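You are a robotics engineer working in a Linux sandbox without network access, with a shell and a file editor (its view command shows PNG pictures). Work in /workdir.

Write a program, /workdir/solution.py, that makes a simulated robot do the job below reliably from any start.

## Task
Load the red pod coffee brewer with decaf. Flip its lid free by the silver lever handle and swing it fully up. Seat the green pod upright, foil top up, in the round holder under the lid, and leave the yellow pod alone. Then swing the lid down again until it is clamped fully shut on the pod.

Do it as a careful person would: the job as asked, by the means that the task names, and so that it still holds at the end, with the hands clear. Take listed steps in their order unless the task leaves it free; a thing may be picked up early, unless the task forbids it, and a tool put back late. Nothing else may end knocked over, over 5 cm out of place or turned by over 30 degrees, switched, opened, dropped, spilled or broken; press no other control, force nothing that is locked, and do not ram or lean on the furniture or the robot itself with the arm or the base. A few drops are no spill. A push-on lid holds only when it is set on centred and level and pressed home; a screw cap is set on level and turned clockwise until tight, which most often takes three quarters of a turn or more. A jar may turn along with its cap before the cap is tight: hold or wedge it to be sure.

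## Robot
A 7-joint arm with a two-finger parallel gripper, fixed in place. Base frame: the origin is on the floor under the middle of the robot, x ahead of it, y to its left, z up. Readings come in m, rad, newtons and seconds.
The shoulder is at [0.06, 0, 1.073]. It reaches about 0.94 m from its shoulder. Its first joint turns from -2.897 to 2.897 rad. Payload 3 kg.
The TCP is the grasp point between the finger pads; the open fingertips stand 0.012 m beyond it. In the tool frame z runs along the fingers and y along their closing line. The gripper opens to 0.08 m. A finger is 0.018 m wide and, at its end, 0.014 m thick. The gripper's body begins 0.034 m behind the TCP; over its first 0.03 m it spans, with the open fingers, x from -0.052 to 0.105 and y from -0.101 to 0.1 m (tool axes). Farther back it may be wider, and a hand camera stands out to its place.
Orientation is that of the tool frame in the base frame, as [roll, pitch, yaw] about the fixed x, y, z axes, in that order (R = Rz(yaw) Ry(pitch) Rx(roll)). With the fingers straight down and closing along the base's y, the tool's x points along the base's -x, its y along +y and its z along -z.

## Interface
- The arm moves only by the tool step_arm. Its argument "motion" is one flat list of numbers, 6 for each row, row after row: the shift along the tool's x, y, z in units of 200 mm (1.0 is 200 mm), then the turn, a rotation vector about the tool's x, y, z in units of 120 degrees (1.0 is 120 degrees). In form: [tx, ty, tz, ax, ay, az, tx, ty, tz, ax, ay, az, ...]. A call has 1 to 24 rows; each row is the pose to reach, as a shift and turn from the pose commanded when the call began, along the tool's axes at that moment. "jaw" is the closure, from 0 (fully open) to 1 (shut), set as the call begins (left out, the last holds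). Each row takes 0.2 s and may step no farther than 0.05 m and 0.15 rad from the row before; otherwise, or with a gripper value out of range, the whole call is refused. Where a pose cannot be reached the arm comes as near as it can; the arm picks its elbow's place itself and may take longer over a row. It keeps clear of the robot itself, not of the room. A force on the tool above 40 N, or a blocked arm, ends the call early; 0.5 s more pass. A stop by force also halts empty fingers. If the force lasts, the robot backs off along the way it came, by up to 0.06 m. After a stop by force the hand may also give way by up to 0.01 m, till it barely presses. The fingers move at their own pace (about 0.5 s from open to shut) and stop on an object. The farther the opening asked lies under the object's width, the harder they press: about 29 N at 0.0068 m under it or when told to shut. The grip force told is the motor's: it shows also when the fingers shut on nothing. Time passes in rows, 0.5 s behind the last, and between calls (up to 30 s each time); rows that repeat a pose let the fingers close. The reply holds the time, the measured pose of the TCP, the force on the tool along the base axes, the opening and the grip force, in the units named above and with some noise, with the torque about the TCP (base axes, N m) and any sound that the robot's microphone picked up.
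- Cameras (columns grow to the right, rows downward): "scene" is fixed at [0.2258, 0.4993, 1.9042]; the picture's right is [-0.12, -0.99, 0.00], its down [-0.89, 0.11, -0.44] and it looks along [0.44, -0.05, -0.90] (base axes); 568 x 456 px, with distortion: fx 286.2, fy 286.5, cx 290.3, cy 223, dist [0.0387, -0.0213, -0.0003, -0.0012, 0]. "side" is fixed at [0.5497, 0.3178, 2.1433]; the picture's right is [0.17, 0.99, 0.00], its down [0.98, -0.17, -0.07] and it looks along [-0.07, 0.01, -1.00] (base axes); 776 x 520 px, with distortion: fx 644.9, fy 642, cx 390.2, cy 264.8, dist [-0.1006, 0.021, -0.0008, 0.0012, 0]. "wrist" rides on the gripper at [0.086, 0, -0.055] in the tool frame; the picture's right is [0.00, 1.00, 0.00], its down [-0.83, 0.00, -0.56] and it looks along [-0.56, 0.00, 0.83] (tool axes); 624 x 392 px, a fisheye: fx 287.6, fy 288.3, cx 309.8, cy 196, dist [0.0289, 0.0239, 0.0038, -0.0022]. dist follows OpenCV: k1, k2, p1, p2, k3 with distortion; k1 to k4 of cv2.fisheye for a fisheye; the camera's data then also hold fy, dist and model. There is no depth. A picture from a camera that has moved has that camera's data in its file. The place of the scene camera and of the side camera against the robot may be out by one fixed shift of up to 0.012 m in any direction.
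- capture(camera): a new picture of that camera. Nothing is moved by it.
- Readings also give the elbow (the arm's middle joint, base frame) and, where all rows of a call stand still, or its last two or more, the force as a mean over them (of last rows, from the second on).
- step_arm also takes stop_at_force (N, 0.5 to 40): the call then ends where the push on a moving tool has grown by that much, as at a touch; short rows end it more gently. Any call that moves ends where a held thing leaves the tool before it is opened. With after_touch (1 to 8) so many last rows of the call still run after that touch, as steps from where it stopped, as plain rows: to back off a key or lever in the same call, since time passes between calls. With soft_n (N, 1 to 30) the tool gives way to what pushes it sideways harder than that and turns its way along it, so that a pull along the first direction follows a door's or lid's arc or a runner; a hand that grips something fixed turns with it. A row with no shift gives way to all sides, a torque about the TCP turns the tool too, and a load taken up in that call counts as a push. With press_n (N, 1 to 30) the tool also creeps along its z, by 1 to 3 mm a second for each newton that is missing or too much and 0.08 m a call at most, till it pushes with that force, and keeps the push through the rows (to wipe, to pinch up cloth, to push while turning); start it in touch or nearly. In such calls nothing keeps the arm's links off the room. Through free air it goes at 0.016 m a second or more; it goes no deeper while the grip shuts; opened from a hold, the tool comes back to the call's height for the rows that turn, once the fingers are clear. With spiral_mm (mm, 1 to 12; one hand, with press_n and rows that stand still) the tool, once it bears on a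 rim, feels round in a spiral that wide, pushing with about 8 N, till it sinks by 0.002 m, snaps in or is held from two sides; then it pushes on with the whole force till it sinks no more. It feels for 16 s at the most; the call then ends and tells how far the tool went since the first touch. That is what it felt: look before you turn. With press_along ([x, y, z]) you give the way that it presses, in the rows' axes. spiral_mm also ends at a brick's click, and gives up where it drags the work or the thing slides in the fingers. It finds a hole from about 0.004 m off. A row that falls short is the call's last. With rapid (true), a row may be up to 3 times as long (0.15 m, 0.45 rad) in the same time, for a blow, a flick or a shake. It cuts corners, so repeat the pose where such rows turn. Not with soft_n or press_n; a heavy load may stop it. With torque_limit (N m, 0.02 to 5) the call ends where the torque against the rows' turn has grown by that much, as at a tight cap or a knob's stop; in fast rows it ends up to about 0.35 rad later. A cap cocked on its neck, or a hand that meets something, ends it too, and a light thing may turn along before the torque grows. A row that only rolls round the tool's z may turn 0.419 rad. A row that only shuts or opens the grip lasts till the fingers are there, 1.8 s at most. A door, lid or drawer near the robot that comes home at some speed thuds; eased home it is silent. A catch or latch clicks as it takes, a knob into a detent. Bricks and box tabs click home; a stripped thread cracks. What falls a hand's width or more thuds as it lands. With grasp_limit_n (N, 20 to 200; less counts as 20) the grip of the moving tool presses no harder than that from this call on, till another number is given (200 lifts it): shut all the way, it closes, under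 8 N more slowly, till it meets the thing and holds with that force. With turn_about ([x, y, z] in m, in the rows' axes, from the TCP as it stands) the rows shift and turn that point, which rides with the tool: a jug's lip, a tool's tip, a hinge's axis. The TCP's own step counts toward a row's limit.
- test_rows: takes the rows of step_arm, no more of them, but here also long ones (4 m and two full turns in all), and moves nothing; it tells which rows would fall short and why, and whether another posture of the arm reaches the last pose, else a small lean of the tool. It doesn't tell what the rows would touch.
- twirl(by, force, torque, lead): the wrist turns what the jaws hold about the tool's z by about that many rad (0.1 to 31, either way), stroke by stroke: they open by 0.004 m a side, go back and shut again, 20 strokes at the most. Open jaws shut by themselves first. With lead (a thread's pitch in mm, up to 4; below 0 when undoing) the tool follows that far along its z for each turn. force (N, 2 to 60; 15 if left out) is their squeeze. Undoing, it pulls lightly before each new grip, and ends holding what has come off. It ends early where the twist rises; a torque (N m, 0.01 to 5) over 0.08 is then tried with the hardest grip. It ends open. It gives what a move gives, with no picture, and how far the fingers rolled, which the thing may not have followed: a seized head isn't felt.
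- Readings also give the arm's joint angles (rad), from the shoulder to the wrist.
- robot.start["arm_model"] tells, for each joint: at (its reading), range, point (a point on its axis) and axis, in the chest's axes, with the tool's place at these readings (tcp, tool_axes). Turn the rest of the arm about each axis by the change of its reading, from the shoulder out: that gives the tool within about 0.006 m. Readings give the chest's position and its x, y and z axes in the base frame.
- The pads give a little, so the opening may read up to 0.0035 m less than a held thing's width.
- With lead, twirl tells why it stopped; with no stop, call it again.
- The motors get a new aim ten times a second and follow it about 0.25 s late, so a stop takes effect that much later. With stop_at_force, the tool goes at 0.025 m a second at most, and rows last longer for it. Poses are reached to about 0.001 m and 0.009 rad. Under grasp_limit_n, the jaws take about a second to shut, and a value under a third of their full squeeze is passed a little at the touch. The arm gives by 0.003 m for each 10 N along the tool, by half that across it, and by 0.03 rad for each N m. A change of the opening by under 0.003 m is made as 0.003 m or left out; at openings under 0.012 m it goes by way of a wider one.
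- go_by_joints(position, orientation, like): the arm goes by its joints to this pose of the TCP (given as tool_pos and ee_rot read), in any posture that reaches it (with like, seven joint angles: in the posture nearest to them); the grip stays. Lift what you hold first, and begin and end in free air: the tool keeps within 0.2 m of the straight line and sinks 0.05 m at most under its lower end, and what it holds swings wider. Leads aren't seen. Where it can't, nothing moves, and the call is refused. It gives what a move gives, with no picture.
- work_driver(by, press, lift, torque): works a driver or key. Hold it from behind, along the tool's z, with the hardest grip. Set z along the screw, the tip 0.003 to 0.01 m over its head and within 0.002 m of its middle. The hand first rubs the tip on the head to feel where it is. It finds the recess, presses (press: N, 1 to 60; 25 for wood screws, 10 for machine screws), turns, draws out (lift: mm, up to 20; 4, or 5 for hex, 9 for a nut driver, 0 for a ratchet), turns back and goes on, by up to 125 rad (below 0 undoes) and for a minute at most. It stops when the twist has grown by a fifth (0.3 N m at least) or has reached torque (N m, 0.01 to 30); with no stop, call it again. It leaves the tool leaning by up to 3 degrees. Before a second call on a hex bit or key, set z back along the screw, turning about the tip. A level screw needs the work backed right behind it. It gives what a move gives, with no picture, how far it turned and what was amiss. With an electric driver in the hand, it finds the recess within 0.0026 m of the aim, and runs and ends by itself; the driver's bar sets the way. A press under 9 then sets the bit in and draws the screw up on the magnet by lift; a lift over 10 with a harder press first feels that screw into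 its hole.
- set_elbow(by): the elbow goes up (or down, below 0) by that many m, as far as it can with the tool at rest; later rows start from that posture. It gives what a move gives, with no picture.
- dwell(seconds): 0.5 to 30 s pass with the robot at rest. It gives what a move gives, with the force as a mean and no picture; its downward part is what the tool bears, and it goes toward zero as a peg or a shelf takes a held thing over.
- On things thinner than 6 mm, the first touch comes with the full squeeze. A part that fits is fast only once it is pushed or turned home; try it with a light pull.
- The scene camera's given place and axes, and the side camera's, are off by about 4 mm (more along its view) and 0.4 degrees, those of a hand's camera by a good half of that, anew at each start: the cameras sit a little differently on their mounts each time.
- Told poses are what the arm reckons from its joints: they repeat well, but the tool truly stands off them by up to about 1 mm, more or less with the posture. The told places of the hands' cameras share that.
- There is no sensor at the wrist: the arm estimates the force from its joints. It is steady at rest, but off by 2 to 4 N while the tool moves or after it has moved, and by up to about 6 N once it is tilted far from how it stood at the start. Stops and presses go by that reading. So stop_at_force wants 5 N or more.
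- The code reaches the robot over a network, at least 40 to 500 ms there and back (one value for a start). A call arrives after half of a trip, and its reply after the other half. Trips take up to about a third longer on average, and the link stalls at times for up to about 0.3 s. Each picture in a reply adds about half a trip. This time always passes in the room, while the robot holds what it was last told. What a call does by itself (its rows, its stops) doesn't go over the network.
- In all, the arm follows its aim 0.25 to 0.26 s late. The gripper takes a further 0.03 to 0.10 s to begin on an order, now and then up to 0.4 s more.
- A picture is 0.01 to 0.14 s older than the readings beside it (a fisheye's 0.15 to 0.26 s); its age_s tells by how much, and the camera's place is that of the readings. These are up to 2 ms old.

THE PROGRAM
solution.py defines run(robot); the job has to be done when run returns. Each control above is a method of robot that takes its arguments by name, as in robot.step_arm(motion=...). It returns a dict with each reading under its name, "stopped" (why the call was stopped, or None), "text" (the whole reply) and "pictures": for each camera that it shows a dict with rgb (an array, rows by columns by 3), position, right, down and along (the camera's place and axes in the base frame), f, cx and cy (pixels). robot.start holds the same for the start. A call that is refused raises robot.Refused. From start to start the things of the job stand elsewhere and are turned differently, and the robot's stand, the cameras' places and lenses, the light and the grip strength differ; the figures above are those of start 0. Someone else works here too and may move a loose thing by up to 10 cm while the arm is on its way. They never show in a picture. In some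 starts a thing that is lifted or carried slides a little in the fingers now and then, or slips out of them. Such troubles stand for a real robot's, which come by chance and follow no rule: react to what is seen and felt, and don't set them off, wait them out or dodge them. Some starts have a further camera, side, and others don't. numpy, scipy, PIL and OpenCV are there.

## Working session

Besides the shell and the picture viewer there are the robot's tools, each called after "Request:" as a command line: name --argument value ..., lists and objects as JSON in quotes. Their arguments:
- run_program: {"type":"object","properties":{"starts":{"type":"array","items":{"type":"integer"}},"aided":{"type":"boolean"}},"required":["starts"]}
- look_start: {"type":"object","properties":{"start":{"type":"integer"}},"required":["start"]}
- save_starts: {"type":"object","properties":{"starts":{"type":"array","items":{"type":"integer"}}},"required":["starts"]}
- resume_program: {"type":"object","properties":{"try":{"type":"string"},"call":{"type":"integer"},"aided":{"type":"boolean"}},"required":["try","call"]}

Start 0 reads:
t: 0.0
tool_pos: [0.3389, 0.0204, 1.3059]
ee_rot: [-3.142, -0.001, -3.14]
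force: [0.0, 0.0, 0.0]
ft_torque: [0.0, 0.0, 0.0]
gripper_width: 0.08
finger_force: 0.0
joint angles: [0.023, -0.792, 0.026, 2.157, 0.019, 1.778, 0.044]
elbow: [-0.107, -0.0018, 1.3538]
chest position: [0.0001, -0.0001, 1.0731]
chest axes: [[1.0, 0.0, 0.0], [0.0, 1.0, 0.0], [0.0, 0.0, 1.0]]
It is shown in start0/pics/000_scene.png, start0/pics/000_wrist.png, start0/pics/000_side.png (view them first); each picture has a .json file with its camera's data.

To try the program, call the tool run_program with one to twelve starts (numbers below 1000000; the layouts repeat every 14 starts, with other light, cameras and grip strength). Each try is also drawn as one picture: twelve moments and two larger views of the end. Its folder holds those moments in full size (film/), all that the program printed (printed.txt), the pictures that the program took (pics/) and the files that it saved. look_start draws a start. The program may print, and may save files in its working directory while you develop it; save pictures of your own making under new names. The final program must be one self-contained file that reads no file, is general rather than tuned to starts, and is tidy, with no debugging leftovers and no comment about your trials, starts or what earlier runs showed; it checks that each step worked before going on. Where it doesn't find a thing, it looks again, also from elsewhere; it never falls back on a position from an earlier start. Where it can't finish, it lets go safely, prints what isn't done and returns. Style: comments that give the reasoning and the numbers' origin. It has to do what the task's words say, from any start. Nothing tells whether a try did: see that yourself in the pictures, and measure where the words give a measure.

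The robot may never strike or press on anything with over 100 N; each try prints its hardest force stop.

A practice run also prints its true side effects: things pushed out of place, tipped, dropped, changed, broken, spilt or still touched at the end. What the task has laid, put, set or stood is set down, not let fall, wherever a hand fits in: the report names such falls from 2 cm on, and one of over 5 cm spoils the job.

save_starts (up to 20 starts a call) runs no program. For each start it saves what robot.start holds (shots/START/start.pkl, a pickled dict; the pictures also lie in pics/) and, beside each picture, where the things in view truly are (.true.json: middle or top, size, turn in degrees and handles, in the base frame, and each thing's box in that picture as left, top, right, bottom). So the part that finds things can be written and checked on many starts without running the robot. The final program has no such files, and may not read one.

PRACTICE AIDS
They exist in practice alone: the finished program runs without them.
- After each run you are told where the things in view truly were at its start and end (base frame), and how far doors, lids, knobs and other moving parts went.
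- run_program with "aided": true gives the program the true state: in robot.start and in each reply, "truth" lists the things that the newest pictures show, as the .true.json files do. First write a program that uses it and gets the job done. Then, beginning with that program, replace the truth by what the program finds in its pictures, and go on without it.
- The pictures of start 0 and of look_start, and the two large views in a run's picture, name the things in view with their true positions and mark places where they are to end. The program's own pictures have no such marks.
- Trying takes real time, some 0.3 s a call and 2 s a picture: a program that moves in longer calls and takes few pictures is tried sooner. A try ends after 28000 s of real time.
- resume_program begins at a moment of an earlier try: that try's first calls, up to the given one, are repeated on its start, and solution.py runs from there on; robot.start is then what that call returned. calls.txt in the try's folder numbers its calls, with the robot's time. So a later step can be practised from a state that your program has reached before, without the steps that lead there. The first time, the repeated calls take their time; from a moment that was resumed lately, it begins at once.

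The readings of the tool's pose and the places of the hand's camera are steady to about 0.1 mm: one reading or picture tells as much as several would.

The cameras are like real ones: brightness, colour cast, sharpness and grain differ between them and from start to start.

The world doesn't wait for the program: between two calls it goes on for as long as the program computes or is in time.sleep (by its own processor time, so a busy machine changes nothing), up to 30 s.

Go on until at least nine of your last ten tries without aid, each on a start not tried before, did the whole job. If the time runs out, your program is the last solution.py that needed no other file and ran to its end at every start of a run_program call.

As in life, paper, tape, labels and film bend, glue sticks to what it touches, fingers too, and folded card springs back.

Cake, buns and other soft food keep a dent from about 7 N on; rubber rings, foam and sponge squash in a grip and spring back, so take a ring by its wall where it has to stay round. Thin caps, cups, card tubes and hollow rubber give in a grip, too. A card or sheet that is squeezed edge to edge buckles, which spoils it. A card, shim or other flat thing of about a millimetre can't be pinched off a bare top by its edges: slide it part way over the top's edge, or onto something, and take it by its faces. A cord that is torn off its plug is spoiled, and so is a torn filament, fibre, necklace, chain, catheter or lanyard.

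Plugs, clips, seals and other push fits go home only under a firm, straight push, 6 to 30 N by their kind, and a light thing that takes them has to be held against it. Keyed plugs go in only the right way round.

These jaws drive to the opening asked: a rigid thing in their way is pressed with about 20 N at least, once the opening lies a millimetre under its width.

```bash
cd /workdir; ls -laR . | head -50; for f in start0/pics/*.json; do echo $f; cat $f; echo; done; nproc; python3 -c "import cv2, scipy, numpy, sys; print(cv2.__version__, scipy.__version__, numpy.__version__, sys.version)"
```

```text
.:
total 16
drwxr-xr-x  4 agent agent 4096 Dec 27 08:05 .
drwxr-xr-x 22 root  root  4096 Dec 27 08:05 ..
drwxr-xr-x  2 agent agent 4096 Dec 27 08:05 pics
drwxr-xr-x  3 agent agent 4096 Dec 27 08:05 start0

./pics:
total 8
drwxr-xr-x 2 agent agent 4096 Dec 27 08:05 .
drwxr-xr-x 4 agent agent 4096 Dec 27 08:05 ..

./start0:
total 12
drwxr-xr-x 3 agent agent 4096 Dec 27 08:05 .
drwxr-xr-x 4 agent agent 4096 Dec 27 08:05 ..
drwxr-xr-x 2 agent agent 4096 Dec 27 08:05 pics

./start0/pics:
total 1364
drwxr-xr-x 2 agent agent   4096 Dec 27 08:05 .
drwxr-xr-x 3 agent agent   4096 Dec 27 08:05 ..
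-rw-r--r-- 1 agent agent    279 Jan  1  1970 000_scene.json
-rw-r--r-- 1 agent agent 375757 Jan  1  1970 000_scene.png
-rw-r--r-- 1 agent agent    275 Jan  1  1970 000_side.json
-rw-r--r-- 1 agent agent 672341 Jan  1  1970 000_side.png
-rw-r--r-- 1 agent agent    271 Jan  1  1970 000_wrist.json
-rw-r--r-- 1 agent agent 323313 Jan  1  1970 000_wrist.png
start0/pics/000_scene.json
{"position": [0.2258, 0.4993, 1.9042], "right": [-0.1221, -0.9925, 0.0], "down": [-0.8907, 0.1096, -0.4411], "along": [0.4378, -0.0539, -0.8975], "f": 286.2, "cx": 290.3, "cy": 223.0, "fy": 286.5, "dist": [0.0387, -0.0213, -0.0003, -0.0012, 0], "model": "radial", "age_s": 0.114}
start0/pics/000_side.json
{"position": [0.5497, 0.3178, 2.1433], "right": [0.1674, 0.9859, 0.0], "down": [0.9833, -0.1669, -0.0726], "along": [-0.0715, 0.0121, -0.9974], "f": 644.9, "cx": 390.2, "cy": 264.8, "fy": 642.0, "dist": [-0.1006, 0.021, -0.0008, 0.0012, 0], "model": "radial", "age_s": 0.132}
start0/pics/000_wrist.json
{"position": [0.2542, 0.0205, 1.3591], "right": [-0.0014, 1.0, 0.0015], "down": [0.8269, 0.0003, 0.5624], "along": [0.5624, 0.0021, -0.8269], "f": 287.6, "cx": 309.8, "cy": 196.0, "fy": 288.3, "dist": [0.0289, 0.0239, 0.0038, -0.0022], "model": "fisheye", "age_s": 0.188}
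2
4.12.0 1.16.1 2.3.5 3.13.15 (main, Aug  5 2026, 12:25:43) [GCC 15.3.0]
```

View /workdir/start0/pics/000_scene.png

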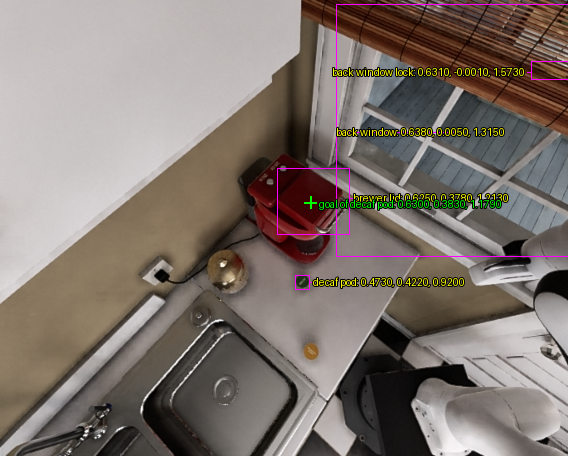

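View /workdir/start0/pics/000_wrist.png

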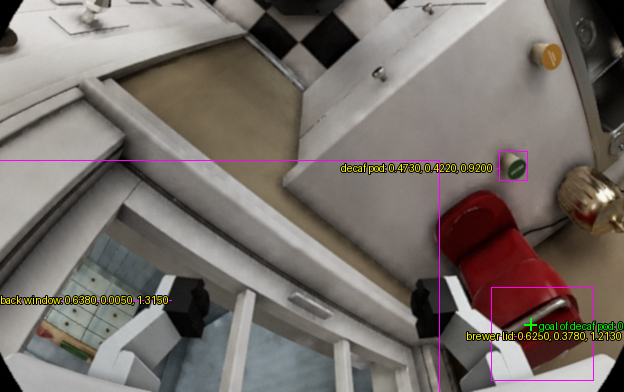

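View /workdir/start0/pics/000_side.png

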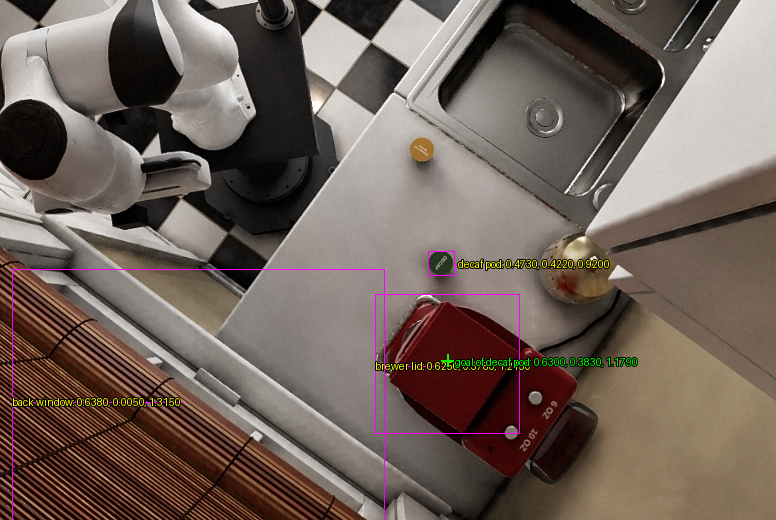

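Request:
save_starts --starts '[0,1,2,3,4,5,6,7,8,9,10,11,12,13]'

```text
shots/0: start.pkl, pics/000_scene.true.json, pics/000_wrist.true.json, pics/000_side.true.json
shots/1: start.pkl, pics/000_scene.true.json, pics/000_wrist.true.json, pics/000_side.true.json
shots/2: start.pkl, pics/000_scene.true.json, pics/000_wrist.true.json, pics/000_side.true.json
shots/3: start.pkl, pics/000_scene.true.json, pics/000_wrist.true.json, pics/000_side.true.json
shots/4: start.pkl, pics/000_scene.true.json, pics/000_wrist.true.json, pics/000_side.true.json
shots/5: start.pkl, pics/000_scene.true.json, pics/000_wrist.true.json, pics/000_side.true.json
shots/6: start.pkl, pics/000_scene.true.json, pics/000_wrist.true.json, pics/000_side.true.json
shots/7: start.pkl, pics/000_scene.true.json, pics/000_wrist.true.json, pics/000_side.true.json
shots/8: start.pkl, pics/000_scene.true.json, pics/000_wrist.true.json, pics/000_side.true.json
shots/9: start.pkl, pics/000_scene.true.json, pics/000_wrist.true.json, pics/000_side.true.json
shots/10: start.pkl, pics/000_scene.true.json, pics/000_wrist.true.json, pics/000_side.true.json
shots/11: start.pkl, pics/000_scene.true.json, pics/000_wrist.true.json, pics/000_side.true.json
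shots/12: start.pkl, pics/000_scene.true.json, pics/000_wrist.true.json, pics/000_side.true.json
shots/13: start.pkl, pics/000_scene.true.json, pics/000_wrist.true.json, pics/000_side.true.json
```

```bash
cd /workdir; ls -R shots/0; for f in shots/0/pics/*.true.json; do echo $f; cat $f; echo; done; python3 -c "
import pickle
d=pickle.load(open('shots/0/start.pkl','rb'))
for k,v in d.items():
    if k=='pictures':
        for c,p in v.items(): print(c,{a:(b.shape if a=='rgb' else b) for a,b in p.items()})
    else: print(k,repr(v))
"
```

```text
shots/0:
pics
start.pkl

shots/0/pics:
000_scene.json
000_scene.png
000_scene.true.json
000_side.json
000_side.png
000_side.true.json
000_wrist.json
000_wrist.png
000_wrist.true.json
shots/0/pics/000_scene.true.json
{"time_s": 0.0, "things": [{"name": "brewer lid", "centre": [0.625, 0.378, 1.213], "handles": [[0.571, 0.323, 1.2]], "moves": "turns", "axis": [-0.71, 0.71, 0.0], "pivot": [0.682, 0.435, 1.226], "now": -0.0, "shut_open": [0.0, 95.0], "box": [277, 168, 349, 234]}, {"name": "decaf pod", "centre": [0.473, 0.422, 0.92], "size": [0.047, 0.047, 0.041], "yaw": -50.0, "tilt": 0, "foot_top_z": [0.9, 0.941], "box": [295, 275, 309, 289]}, {"name": "brewer pod holder", "top": [0.63, 0.383, 1.179], "size": [0.052, 0.052], "yaw": -45.0}, {"name": "back window", "centre": [0.638, 0.005, 1.315], "handles": [[0.617, 0.026, 1.112]], "moves": "slides", "axis": [0.0, 0.0, 1.0], "now": 0.0, "shut_open": [0.0, 0.36], "box": [336, 4, 587, 256]}, {"name": "back window lock", "centre": [0.631, -0.001, 1.573], "handles": [[0.616, -0.015, 1.579]], "moves": "turns", "axis": [0.0, 0.0, -1.0], "pivot": [0.639, 0.005, 1.564], "now": 0.0, "shut_open": [0.0, 100.0], "box": [531, 61, 570, 79]}]}
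shots/0/pics/000_side.true.json
{"time_s": 0.0, "things": [{"name": "brewer lid", "centre": [0.625, 0.378, 1.213], "handles": [[0.571, 0.323, 1.2]], "moves": "turns", "axis": [-0.71, 0.71, 0.0], "pivot": [0.682, 0.435, 1.226], "now": -0.0, "shut_open": [0.0, 95.0], "box": [375, 294, 519, 433]}, {"name": "decaf pod", "centre": [0.473, 0.422, 0.92], "size": [0.047, 0.047, 0.041], "yaw": -50.0, "tilt": 0, "foot_top_z": [0.9, 0.941], "box": [428, 251, 454, 275]}, {"name": "brewer pod holder", "top": [0.63, 0.383, 1.179], "size": [0.052, 0.052], "yaw": -45.0}, {"name": "back window", "centre": [0.638, 0.005, 1.315], "handles": [[0.617, 0.026, 1.112]], "moves": "slides", "axis": [0.0, 0.0, 1.0], "now": 0.0, "shut_open": [0.0, 0.36], "box": [12, 269, 384, 537]}, {"name": "back window lock", "centre": [0.631, -0.001, 1.573], "handles": [[0.616, -0.015, 1.579]], "moves": "turns", "axis": [0.0, 0.0, -1.0], "pivot": [0.639, 0.005, 1.564], "now": 0.0, "shut_open": [0.0, 100.0]}]}
shots/0/pics/000_wrist.true.json
{"time_s": 0.0, "things": [{"name": "brewer lid", "centre": [0.625, 0.378, 1.213], "handles": [[0.571, 0.323, 1.2]], "moves": "turns", "axis": [-0.71, 0.71, 0.0], "pivot": [0.682, 0.435, 1.226], "now": -0.0, "shut_open": [0.0, 95.0], "box": [491, 287, 593, 380]}, {"name": "decaf pod", "centre": [0.473, 0.422, 0.92], "size": [0.047, 0.047, 0.041], "yaw": -50.0, "tilt": 0, "foot_top_z": [0.9, 0.941], "box": [499, 151, 527, 180]}, {"name": "brewer pod holder", "top": [0.63, 0.383, 1.179], "size": [0.052, 0.052], "yaw": -45.0}, {"name": "back window", "centre": [0.638, 0.005, 1.315], "handles": [[0.617, 0.026, 1.112]], "moves": "slides", "axis": [0.0, 0.0, 1.0], "now": 0.0, "shut_open": [0.0, 0.36], "box": [-42, 160, 439, 444]}, {"name": "back window lock", "centre": [0.631, -0.001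, 1.573], "handles": [[0.616, -0.015, 1.579]], "moves": "turns", "axis": [0.0, 0.0, -1.0], "pivot": [0.639, 0.005, 1.564], "now": 0.0, "shut_open": [0.0, 100.0]}]}
stopped None
text 't: 0.0\ntool_pos: [0.3389, 0.0204, 1.3059]\nee_rot: [-3.142, -0.001, -3.14]\nforce: [0.0, 0.0, 0.0]\nft_torque: [0.0, 0.0, 0.0]\ngripper_width: 0.08\nfinger_force: 0.0\njoint angles: [0.023, -0.792, 0.026, 2.157, 0.019, 1.778, 0.044]\nelbow: [-0.107, -0.0018, 1.3538]\nchest position: [0.0001, -0.0001, 1.0731]\nchest axes: [[1.0, 0.0, 0.0], [0.0, 1.0, 0.0], [0.0, 0.0, 1.0]]'
t 0.0
tool_pos [0.3389, 0.0204, 1.3059]
ee_rot [-3.142, -0.001, -3.14]
force [0.0, 0.0, 0.0]
ft_torque [0.0, 0.0, 0.0]
gripper_width 0.08
finger_force 0.0
joint angles [0.023, -0.792, 0.026, 2.157, 0.019, 1.778, 0.044]
elbow [-0.107, -0.0018, 1.3538]
chest position [0.0001, -0.0001, 1.0731]
chest axes [[1.0, 0.0, 0.0], [0.0, 1.0, 0.0], [0.0, 0.0, 1.0]]
scene {'position': array([0.2258, 0.4993, 1.9042]), 'right': array([-0.1221, -0.9925,  0.    ]), 'down': array([-0.8907,  0.1096, -0.4411]), 'along': array([ 0.4378, -0.0539, -0.8975]), 'f': 286.2, 'cx': 290.3, 'cy': 223.0, 'fy': 286.5, 'dist': array([ 0.0387, -0.0213, -0.0003, -0.0012,  0.    ]), 'model': 'radial', 'age_s': 0.114, 'rgb': (456, 568, 3)}
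wrist {'position': array([0.2542, 0.0205, 1.3591]), 'right': array([-0.0014,  1.    ,  0.0015]), 'down': array([8.269e-01, 3.000e-04, 5.624e-01]), 'along': array([ 0.5624,  0.0021, -0.8269]), 'f': 287.6, 'cx': 309.8, 'cy': 196.0, 'fy': 288.3, 'dist': array([ 0.0289,  0.0239,  0.0038, -0.0022]), 'model': 'fisheye', 'age_s': 0.188, 'rgb': (392, 624, 3)}
side {'position': array([0.5497, 0.3178, 2.1433]), 'right': array([0.1674, 0.9859, 0.    ]), 'down': array([ 0.9833, -0.1669, -0.0726]), 'along': array([-0.0715,  0.0121, -0.9974]), 'f': 644.9, 'cx': 390.2, 'cy': 264.8, 'fy': 642.0, 'dist': array([-0.1006,  0.021 , -0.0008,  0.0012,  0.    ]), 'model': 'radial', 'age_s': 0.132, 'rgb': (520, 776, 3)}
arm_model {'at': [0.02356, -0.79238, 0.02635, 2.15688, 0.01955, 1.77814, 0.04363], 'range': [[-2.86234, 2.86234], [-1.72788, 1.72788], [-2.86234, 2.86234], [0.10472, 3.03687], [-2.86234, 2.86234], [-0.57596, 3.12414], [-3.64774, 2.07694]], 'point': [[0.06, 0.0, 0.0], [0.06, 0.0, 0.0], [-0.165, -0.0053, 0.2219], [-0.1071, -0.0017, 0.2806], [0.2514, 0.0163, 0.4399], [0.2514, 0.0163, 0.4399], [0.3392, 0.0204, 0.3328]], 'axis': [[0.0, 0.0, 1.0], [-0.0235, 0.9997, 0.0], [-0.7119, -0.0167, 0.7021], [-0.0421, 0.9989, -0.0188], [0.9778, 0.045, 0.2047], [-0.0461, 0.9989, 0.0003], [-0.0013, 0.0002, -1.0]], 'slides': [False, False, False, False, False, False, False], 'tcp': [0.3391, 0.0205, 0.2328], 'tool_axes': [[-1.0, -0.0024, 0.0013], [-0.0024, 1.0, 0.0002], [-0.0013, 0.0002, -1.0]]}
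```

```bash
cd /workdir; python3 -c "
import pickle,json,numpy as np,cv2
for s in range(14):
    d=pickle.load(open(f'shots/{s}/start.pkl','rb'))
    print('---',s,d['tool_pos'],d['ee_rot'],d['chest position'],d['joint angles'], list(d['pictures']))
    for c in ('scene','side'):
        if c in d['pictures']:
            p=d['pictures'][c]; print('  ',c,p['position'],p['along'],p['f'],p['rgb'].shape)
    p=d['pictures']['wrist']; print('   wrist',p['position']-d['tool_pos'],p['along'],p['f'],p['rgb'].shape,p['model'])
    seen=set()
    for c in ('scene','side','wrist'):
        try: t=json.load(open(f'shots/{s}/pics/000_{c}.true.json'))
        except: continue
        for th in t['things']:
            if th['name'] in seen: continue
            seen.add(th['name'])
            th=dict(th); th.pop('box',None)
            if 'window' in th['name']: print('    ',th['name'],th['centre']); continue
            print('    ',th)
for c in ('scene','side','wrist'):
    ims=[]
    for s in range(14):
        im=cv2.imread(f'shots/{s}/pics/000_{c}.png')
        if im is None: im=np.zeros((400,500,3),np.uint8)
        im=cv2.resize(im,(500,380),interpolation=cv2.INTER_AREA); cv2.putText(im,str(s),(5,25),0,1,(0,255,255),2); ims.append(im)
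    ims+= [np.zeros_like(ims[0])]*2
    cv2.imwrite(f'/tmp/m_{c}.png',np.vstack([np.hstack(ims[i*4:i*4+4]) for i in range(4)]))
"
```

```text
--- 0 [0.3389, 0.0204, 1.3059] [-3.142, -0.001, -3.14] [0.0001, -0.0001, 1.0731] [0.023, -0.792, 0.026, 2.157, 0.019, 1.778, 0.044] ['scene', 'wrist', 'side']
   scene [0.2258 0.4993 1.9042] [ 0.4378 -0.0539 -0.8975] 286.2 (456, 568, 3)
   side [0.5497 0.3178 2.1433] [-0.0715  0.0121 -0.9974] 644.9 (520, 776, 3)
   wrist [-8.47e-02  1.00e-04  5.32e-02] [ 0.5624  0.0021 -0.8269] 287.6 (392, 624, 3) fisheye
     {'name': 'brewer lid', 'centre': [0.625, 0.378, 1.213], 'handles': [[0.571, 0.323, 1.2]], 'moves': 'turns', 'axis': [-0.71, 0.71, 0.0], 'pivot': [0.682, 0.435, 1.226], 'now': -0.0, 'shut_open': [0.0, 95.0]}
     {'name': 'decaf pod', 'centre': [0.473, 0.422, 0.92], 'size': [0.047, 0.047, 0.041], 'yaw': -50.0, 'tilt': 0, 'foot_top_z': [0.9, 0.941]}
     {'name': 'brewer pod holder', 'top': [0.63, 0.383, 1.179], 'size': [0.052, 0.052], 'yaw': -45.0}
     back window [0.638, 0.005, 1.315]
     back window lock [0.631, -0.001, 1.573]
--- 1 [0.2575, 0.2156, 1.491] [3.142, 0.0, 3.14] [-0.0001, 0.0, 1.073] [0.579, -0.405, 0.134, 1.304, 0.066, 2.239, 0.745] ['scene', 'wrist', 'side']
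   scene [0.2255 0.4956 1.9048] [ 0.4161 -0.3341 -0.8457] 270.2 (456, 568, 3)
   side [0.3465 0.3128 2.1716] [ 0.3005 -0.0034 -0.9538] 613.5 (520, 776, 3)
   wrist [-0.0856  0.0007  0.0532] [ 5.645e-01 -4.000e-04 -8.255e-01] 287.6 (392, 624, 3) fisheye
     {'name': 'brewer lid', 'centre': [0.696, 0.378, 1.213], 'handles': [[0.641, 0.323, 1.2]], 'moves': 'turns', 'axis': [-0.71, 0.71, 0.0], 'pivot': [0.753, 0.435, 1.226], 'now': -0.0, 'shut_open': [0.0, 95.0]}
     {'name': 'decaf pod', 'centre': [0.383, 0.288, 0.92], 'size': [0.047, 0.047, 0.041], 'yaw': 47.0, 'tilt': 0, 'foot_top_z': [0.9, 0.941]}
--- 2 [0.2566, 0.2161, 1.4912] [-3.141, 0.0, 3.14] [0.0001, -0.0, 1.0731] [0.579, -0.405, 0.136, 1.304, 0.068, 2.239, 0.749] ['scene', 'wrist', 'side']
   scene [0.219  0.4975 1.903 ] [-0.0757 -0.1869 -0.9795] 251.2 (456, 568, 3)
   side [-0.0706  0.3542  2.1236] [ 0.3364  0.1474 -0.9301] 538.1 (520, 776, 3)
   wrist [-0.0854 -0.0005  0.053 ] [ 0.5622 -0.0018 -0.827 ] 287.6 (392, 624, 3) fisheye
     {'name': 'brewer lid', 'centre': [0.275, 0.609, 1.213], 'handles': [[0.275, 0.532, 1.2]], 'moves': 'turns', 'axis': [-1.0, 0.0, 0.0], 'pivot': [0.275, 0.69, 1.226], 'now': -0.0, 'shut_open': [0.0, 95.0]}
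     {'name': 'decaf pod', 'centre': [0.059, 0.567, 0.92], 'size': [0.047, 0.047, 0.041], 'yaw': -147.0, 'tilt': 0, 'foot_top_z': [0.9, 0.941]}
     {'name': 'brewer pod holder', 'top': [0.275, 0.616, 1.179], 'size': [0.052, 0.052], 'yaw': 0.0}
     back window lock [0.547, 0.346, 1.573]
     back window [0.548, 0.355, 1.315]
--- 3 [0.202, 0.2677, 1.4918] [3.141, 0.0, -3.142] [-0.0, 0.0001, 1.073] [0.976, -0.37, 0.061, 1.278, 0.028, 2.232, 1.051] ['scene', 'wrist', 'side']
   scene [0.2233 0.4918 1.9062] [ 0.2497 -0.6176 -0.7458] 238.9 (456, 568, 3)
   side [0.4611 0.2914 2.1616] [-0.0169  0.057  -0.9982] 644.9 (520, 776, 3)
   wrist [-0.0853  0.      0.0534] [ 5.617e-01 -1.000e-04 -8.273e-01] 287.6 (392, 624, 3) fisheye
     {'name': 'brewer lid', 'centre': [0.59, 0.413, 1.213], 'handles': [[0.535, 0.359, 1.2]], 'moves': 'turns', 'axis': [-0.71, 0.71, 0.0], 'pivot': [0.647, 0.47, 1.226], 'now': -0.0, 'shut_open': [0.0, 95.0]}
     {'name': 'decaf pod', 'centre': [0.332, 0.315, 0.92], 'size': [0.047, 0.047, 0.041], 'yaw': 34.0, 'tilt': 0, 'foot_top_z': [0.9, 0.941]}
     {'name': 'brewer pod holder', 'top': [0.595, 0.418, 1.179], 'size': [0.052, 0.052], 'yaw': -45.0}
--- 4 [0.2791, 0.1868, 1.5126] [3.141, -0.002, 3.142] [-0.0002, 0.0001, 1.0731] [0.606, -0.335, 0.056, 1.159, 0.026, 2.318, 0.677] ['scene', 'wrist', 'side']
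   scene [0.223  0.4954 1.904 ] [ 0.2265 -0.347  -0.9101] 283.7 (456, 568, 3)
   side [0.6347 0.3001 2.138 ] [-0.2222  0.0362 -0.9743] 644.9 (520, 776, 3)
   wrist [-0.0856  0.0008  0.0535] [ 0.5613 -0.0011 -0.8276] 287.6 (392, 624, 3) fisheye
     {'name': 'brewer lid', 'centre': [0.625, 0.378, 1.213], 'handles': [[0.571, 0.323, 1.2]], 'moves': 'turns', 'axis': [-0.71, 0.71, 0.0], 'pivot': [0.682, 0.435, 1.226], 'now': -0.0, 'shut_open': [0.0, 95.0]}
     {'name': 'decaf pod', 'centre': [0.348, 0.286, 0.92], 'size': [0.047, 0.047, 0.041], 'yaw': -97.0, 'tilt': 0, 'foot_top_z': [0.9, 0.941]}
     {'name': 'brewer pod holder', 'top': [0.63, 0.383, 1.179], 'size': [0.052, 0.052], 'yaw': -45.0}
     back window lock [0.631, -0.001, 1.573]
     back window [0.638, 0.005, 1.315]
--- 5 [0.3281, 0.0715, 1.4912] [3.14, -0.002, 3.14] [-0.0, -0.0001, 1.0731] [0.168, -0.438, 0.045, 1.333, 0.028, 2.246, 0.229] ['scene', 'wrist', 'side']
   scene [0.4009 0.6382 1.75  ] [ 0.0678 -0.8846 -0.4614] 245.9 (456, 568, 3)
   side [ 0.4284 -0.02    2.1521] [ 0.2537 -0.02   -0.9671] 597.8 (520, 776, 3)
   wrist [-0.085   0.0003  0.0535] [ 0.5604  0.0019 -0.8283] 287.6 (392, 624, 3) fisheye
     {'name': 'brewer lid', 'centre': [0.709, -0.175, 1.213], 'handles': [[0.632, -0.175, 1.2]], 'moves': 'turns', 'axis': [0.0, 1.0, 0.0], 'pivot': [0.79, -0.175, 1.226], 'now': -0.0, 'shut_open': [0.0, 95.0]}
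     {'name': 'decaf pod', 'centre': [0.641, 0.152, 0.92], 'size': [0.047, 0.047, 0.041], 'yaw': -45.0, 'tilt': 0, 'foot_top_z': [0.9, 0.941]}
--- 6 [0.3329, 0.0455, 1.4909] [-3.14, 0.0, 3.14] [0.0001, 0.0, 1.073] [0.059, -0.442, 0.054, 1.337, 0.028, 2.244, 0.127] ['scene', 'wrist', 'side']
   scene [0.2262 0.4951 1.9054] [ 0.4653 -0.3696 -0.8043] 297.8 (456, 568, 3)
   side [0.2664 0.363  2.1438] [ 0.2837 -0.0635 -0.9568] 571.3 (520, 776, 3)
   wrist [-0.0861 -0.0002  0.0536] [ 0.5617 -0.0012 -0.8273] 287.6 (392, 624, 3) fisheye
     {'name': 'brewer lid', 'centre': [0.625, 0.378, 1.213], 'handles': [[0.571, 0.323, 1.2]], 'moves': 'turns', 'axis': [-0.71, 0.71, 0.0], 'pivot': [0.682, 0.435, 1.226], 'now': -0.0, 'shut_open': [0.0, 95.0]}
     {'name': 'decaf pod', 'centre': [0.439, 0.476, 0.92], 'size': [0.047, 0.047, 0.041], 'yaw': 115.0, 'tilt': 0, 'foot_top_z': [0.9, 0.941]}
     back window lock [0.631, -0.001, 1.573]
     back window [0.638, 0.005, 1.315]
--- 7 [0.2962, 0.1575, 1.4909] [3.14, -0.002, 3.14] [-0.0, 0.0, 1.0729] [0.407, -0.426, 0.094, 1.323, 0.052, 2.243, 0.525] ['scene', 'wrist', 'side']
   scene [ 0.0553 -0.4908  1.9082] [ 0.403   0.6998 -0.5898] 272.6 (456, 568, 3)
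   side [0.6494 0.1646 2.1336] [-0.125  -0.0526 -0.9908] 625.3 (520, 776, 3)
   wrist [-0.0856  0.0006  0.0534] [ 0.5619  0.0009 -0.8272] 287.6 (392, 624, 3) fisheye
     {'name': 'brewer lid', 'centre': [0.696, 0.166, 1.213], 'handles': [[0.641, 0.111, 1.2]], 'moves': 'turns', 'axis': [-0.71, 0.71, 0.0], 'pivot': [0.753, 0.223, 1.226], 'now': -0.0, 'shut_open': [0.0, 95.0]}
     {'name': 'decaf pod', 'centre': [0.462, 0.127, 0.92], 'size': [0.047, 0.047, 0.041], 'yaw': 136.0, 'tilt': 0, 'foot_top_z': [0.9, 0.941]}
     {'name': 'brewer pod holder', 'top': [0.701, 0.17, 1.179], 'size': [0.052, 0.052], 'yaw': -45.0}
--- 8 [0.1141, 0.3153, 1.4918] [-3.141, 0.0, -3.14] [-0.0, -0.0001, 1.073] [1.377, -0.323, 0.014, 1.236, 0.007, 2.227, 1.393] ['scene', 'wrist', 'side']
   scene [0.219  0.4966 1.9033] [-0.0745 -0.2613 -0.9624] 284.9 (456, 568, 3)
   side [0.3399 0.4244 2.1546] [ 0.1313 -0.0607 -0.9895] 624.7 (520, 776, 3)
   wrist [-0.0852  0.0005  0.053 ] [ 0.5614  0.0009 -0.8275] 287.6 (392, 624, 3) fisheye
     {'name': 'brewer lid', 'centre': [0.59, 0.413, 1.213], 'handles': [[0.535, 0.359, 1.2]], 'moves': 'turns', 'axis': [-0.71, 0.71, 0.0], 'pivot': [0.647, 0.47, 1.226], 'now': -0.0, 'shut_open': [0.0, 95.0]}
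     {'name': 'decaf pod', 'centre': [0.305, 0.436, 0.92], 'size': [0.047, 0.047, 0.041], 'yaw': 4.0, 'tilt': 0, 'foot_top_z': [0.9, 0.941]}
     {'name': 'brewer pod holder', 'top': [0.595, 0.418, 1.179], 'size': [0.052, 0.052], 'yaw': -45.0}
--- 9 [0.154, 0.2989, 1.491] [3.141, -0.002, -3.141] [-0.0001, 0.0, 1.073] [1.173, -0.344, 0.054, 1.258, 0.026, 2.227, 1.241] ['scene', 'wrist', 'side']
   scene [0.0519 0.4928 1.7452] [ 0.1447 -0.5509 -0.8219] 242.0 (456, 568, 3)
   side [0.5317 0.1813 2.1168] [-0.0713  0.1703 -0.9828] 644.9 (520, 776, 3)
   wrist [-0.0852 -0.0004  0.0536] [ 5.610e-01 -8.000e-04 -8.279e-01] 287.6 (392, 624, 3) fisheye
     {'name': 'brewer lid', 'centre': [0.59, 0.343, 1.213], 'handles': [[0.535, 0.288, 1.2]], 'moves': 'turns', 'axis': [-0.71, 0.71, 0.0], 'pivot': [0.647, 0.4, 1.226], 'now': -0.0, 'shut_open': [0.0, 95.0]}
     {'name': 'decaf pod', 'centre': [0.426, 0.344, 0.92], 'size': [0.047, 0.047, 0.041], 'yaw': 21.0, 'tilt': 0, 'foot_top_z': [0.9, 0.941]}
--- 10 [0.328, 0.0736, 1.4915] [3.14, 0.0, 3.14] [-0.0001, 0.0002, 1.0733] [0.014, -0.443, 0.127, 1.332, 0.073, 2.248, 0.175] ['scene', 'wrist', 'side']
   scene [0.0559 0.4919 1.7474] [ 0.4463 -0.6082 -0.6564] 269.1 (456, 568, 3)
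   side [0.1491 0.3699 2.1397] [ 0.3447 -0.1431 -0.9278] 500.0 (520, 776, 3)
   wrist [-0.0865 -0.0003  0.0535] [ 0.5603  0.0015 -0.8283] 287.6 (392, 624, 3) fisheye
     {'name': 'brewer lid', 'centre': [0.625, 0.307, 1.213], 'handles': [[0.571, 0.252, 1.2]], 'moves': 'turns', 'axis': [-0.71, 0.71, 0.0], 'pivot': [0.682, 0.364, 1.226], 'now': -0.0, 'shut_open': [0.0, 95.0]}
     {'name': 'decaf pod', 'centre': [0.29, 0.281, 0.92], 'size': [0.047, 0.047, 0.041], 'yaw': 134.0, 'tilt': 0, 'foot_top_z': [0.9, 0.941]}
     back window lock [0.631, -0.072, 1.573]
     back window [0.638, -0.066, 1.315]
--- 11 [0.2053, 0.2661, 1.4915] [-3.142, 0.002, -3.141] [0.0001, 0.0001, 1.073] [0.934, -0.372, 0.079, 1.279, 0.033, 2.232, 1.028] ['scene', 'wrist', 'side']
   scene [0.2253 0.4975 1.9042] [ 0.3955 -0.1852 -0.8996] 272.5 (456, 568, 3)
   side [0.1587 0.3609 2.1035] [ 0.4907 -0.038  -0.8705] 577.7 (520, 776, 3)
   wrist [-0.0861 -0.0008  0.053 ] [ 5.637e-01 -8.000e-04 -8.260e-01] 287.6 (392, 624, 3) fisheye
     {'name': 'brewer lid', 'centre': [0.661, 0.413, 1.213], 'handles': [[0.606, 0.359, 1.2]], 'moves': 'turns', 'axis': [-0.71, 0.71, 0.0], 'pivot': [0.718, 0.47, 1.226], 'now': -0.0, 'shut_open': [0.0, 95.0]}
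     {'name': 'decaf pod', 'centre': [0.434, 0.472, 0.92], 'size': [0.047, 0.047, 0.041], 'yaw': -84.0, 'tilt': 0, 'foot_top_z': [0.9, 0.941]}
--- 12 [0.319, 0.1055, 1.4913] [3.141, 0.002, 3.14] [-0.0001, -0.0001, 1.073] [0.199, -0.436, 0.096, 1.33, 0.051, 2.244, 0.321] ['scene', 'wrist', 'side']
   scene [0.2212 0.4944 1.9042] [ 0.0936 -0.4272 -0.8993] 261.6 (456, 568, 3)
   side [0.7667 0.3914 2.0723] [-0.3985 -0.141  -0.9062] 637.6 (520, 776, 3)
   wrist [-0.0853  0.0009  0.0535] [ 0.5625 -0.0029 -0.8269] 287.6 (392, 624, 3) fisheye
     {'name': 'brewer lid', 'centre': [0.625, 0.378, 1.213], 'handles': [[0.571, 0.323, 1.2]], 'moves': 'turns', 'axis': [-0.71, 0.71, 0.0], 'pivot': [0.682, 0.435, 1.226], 'now': -0.0, 'shut_open': [0.0, 95.0]}
     {'name': 'decaf pod', 'centre': [0.419, 0.421, 0.92], 'size': [0.047, 0.047, 0.041], 'yaw': -42.0, 'tilt': 0, 'foot_top_z': [0.9, 0.941]}
     {'name': 'brewer pod holder', 'top': [0.63, 0.383, 1.179], 'size': [0.052, 0.052], 'yaw': -45.0}
     back window lock [0.631, -0.001, 1.573]
     back window [0.638, 0.005, 1.315]
--- 13 [0.201, 0.269, 1.4915] [-3.142, 0.0, 3.14] [-0.0001, -0.0002, 1.0731] [0.915, -0.372, 0.099, 1.278, 0.045, 2.234, 1.035] ['scene', 'wrist', 'side']
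   scene [0.2183 0.6449 1.904 ] [-0.1291 -0.3835 -0.9145] 248.1 (456, 568, 3)
   side [-0.0575  0.358   2.1397] [ 0.2534  0.1845 -0.9496] 490.3 (520, 776, 3)
   wrist [-0.0852  0.0006  0.0531] [ 0.5611  0.0012 -0.8278] 287.6 (392, 624, 3) fisheye
     {'name': 'brewer lid', 'centre': [0.225, 0.659, 1.213], 'handles': [[0.225, 0.582, 1.2]], 'moves': 'turns', 'axis': [-1.0, 0.0, 0.0], 'pivot': [0.225, 0.74, 1.226], 'now': -0.0, 'shut_open': [0.0, 95.0]}
     {'name': 'decaf pod', 'centre': [0.055, 0.437, 0.92], 'size': [0.047, 0.047, 0.041], 'yaw': 166.0, 'tilt': 0, 'foot_top_z': [0.9, 0.941]}
     {'name': 'brewer pod holder', 'top': [0.225, 0.666, 1.179], 'size': [0.052, 0.052], 'yaw': 0.0}
     back window lock [0.497, 0.395, 1.573]
     back window [0.498, 0.405, 1.315]
```

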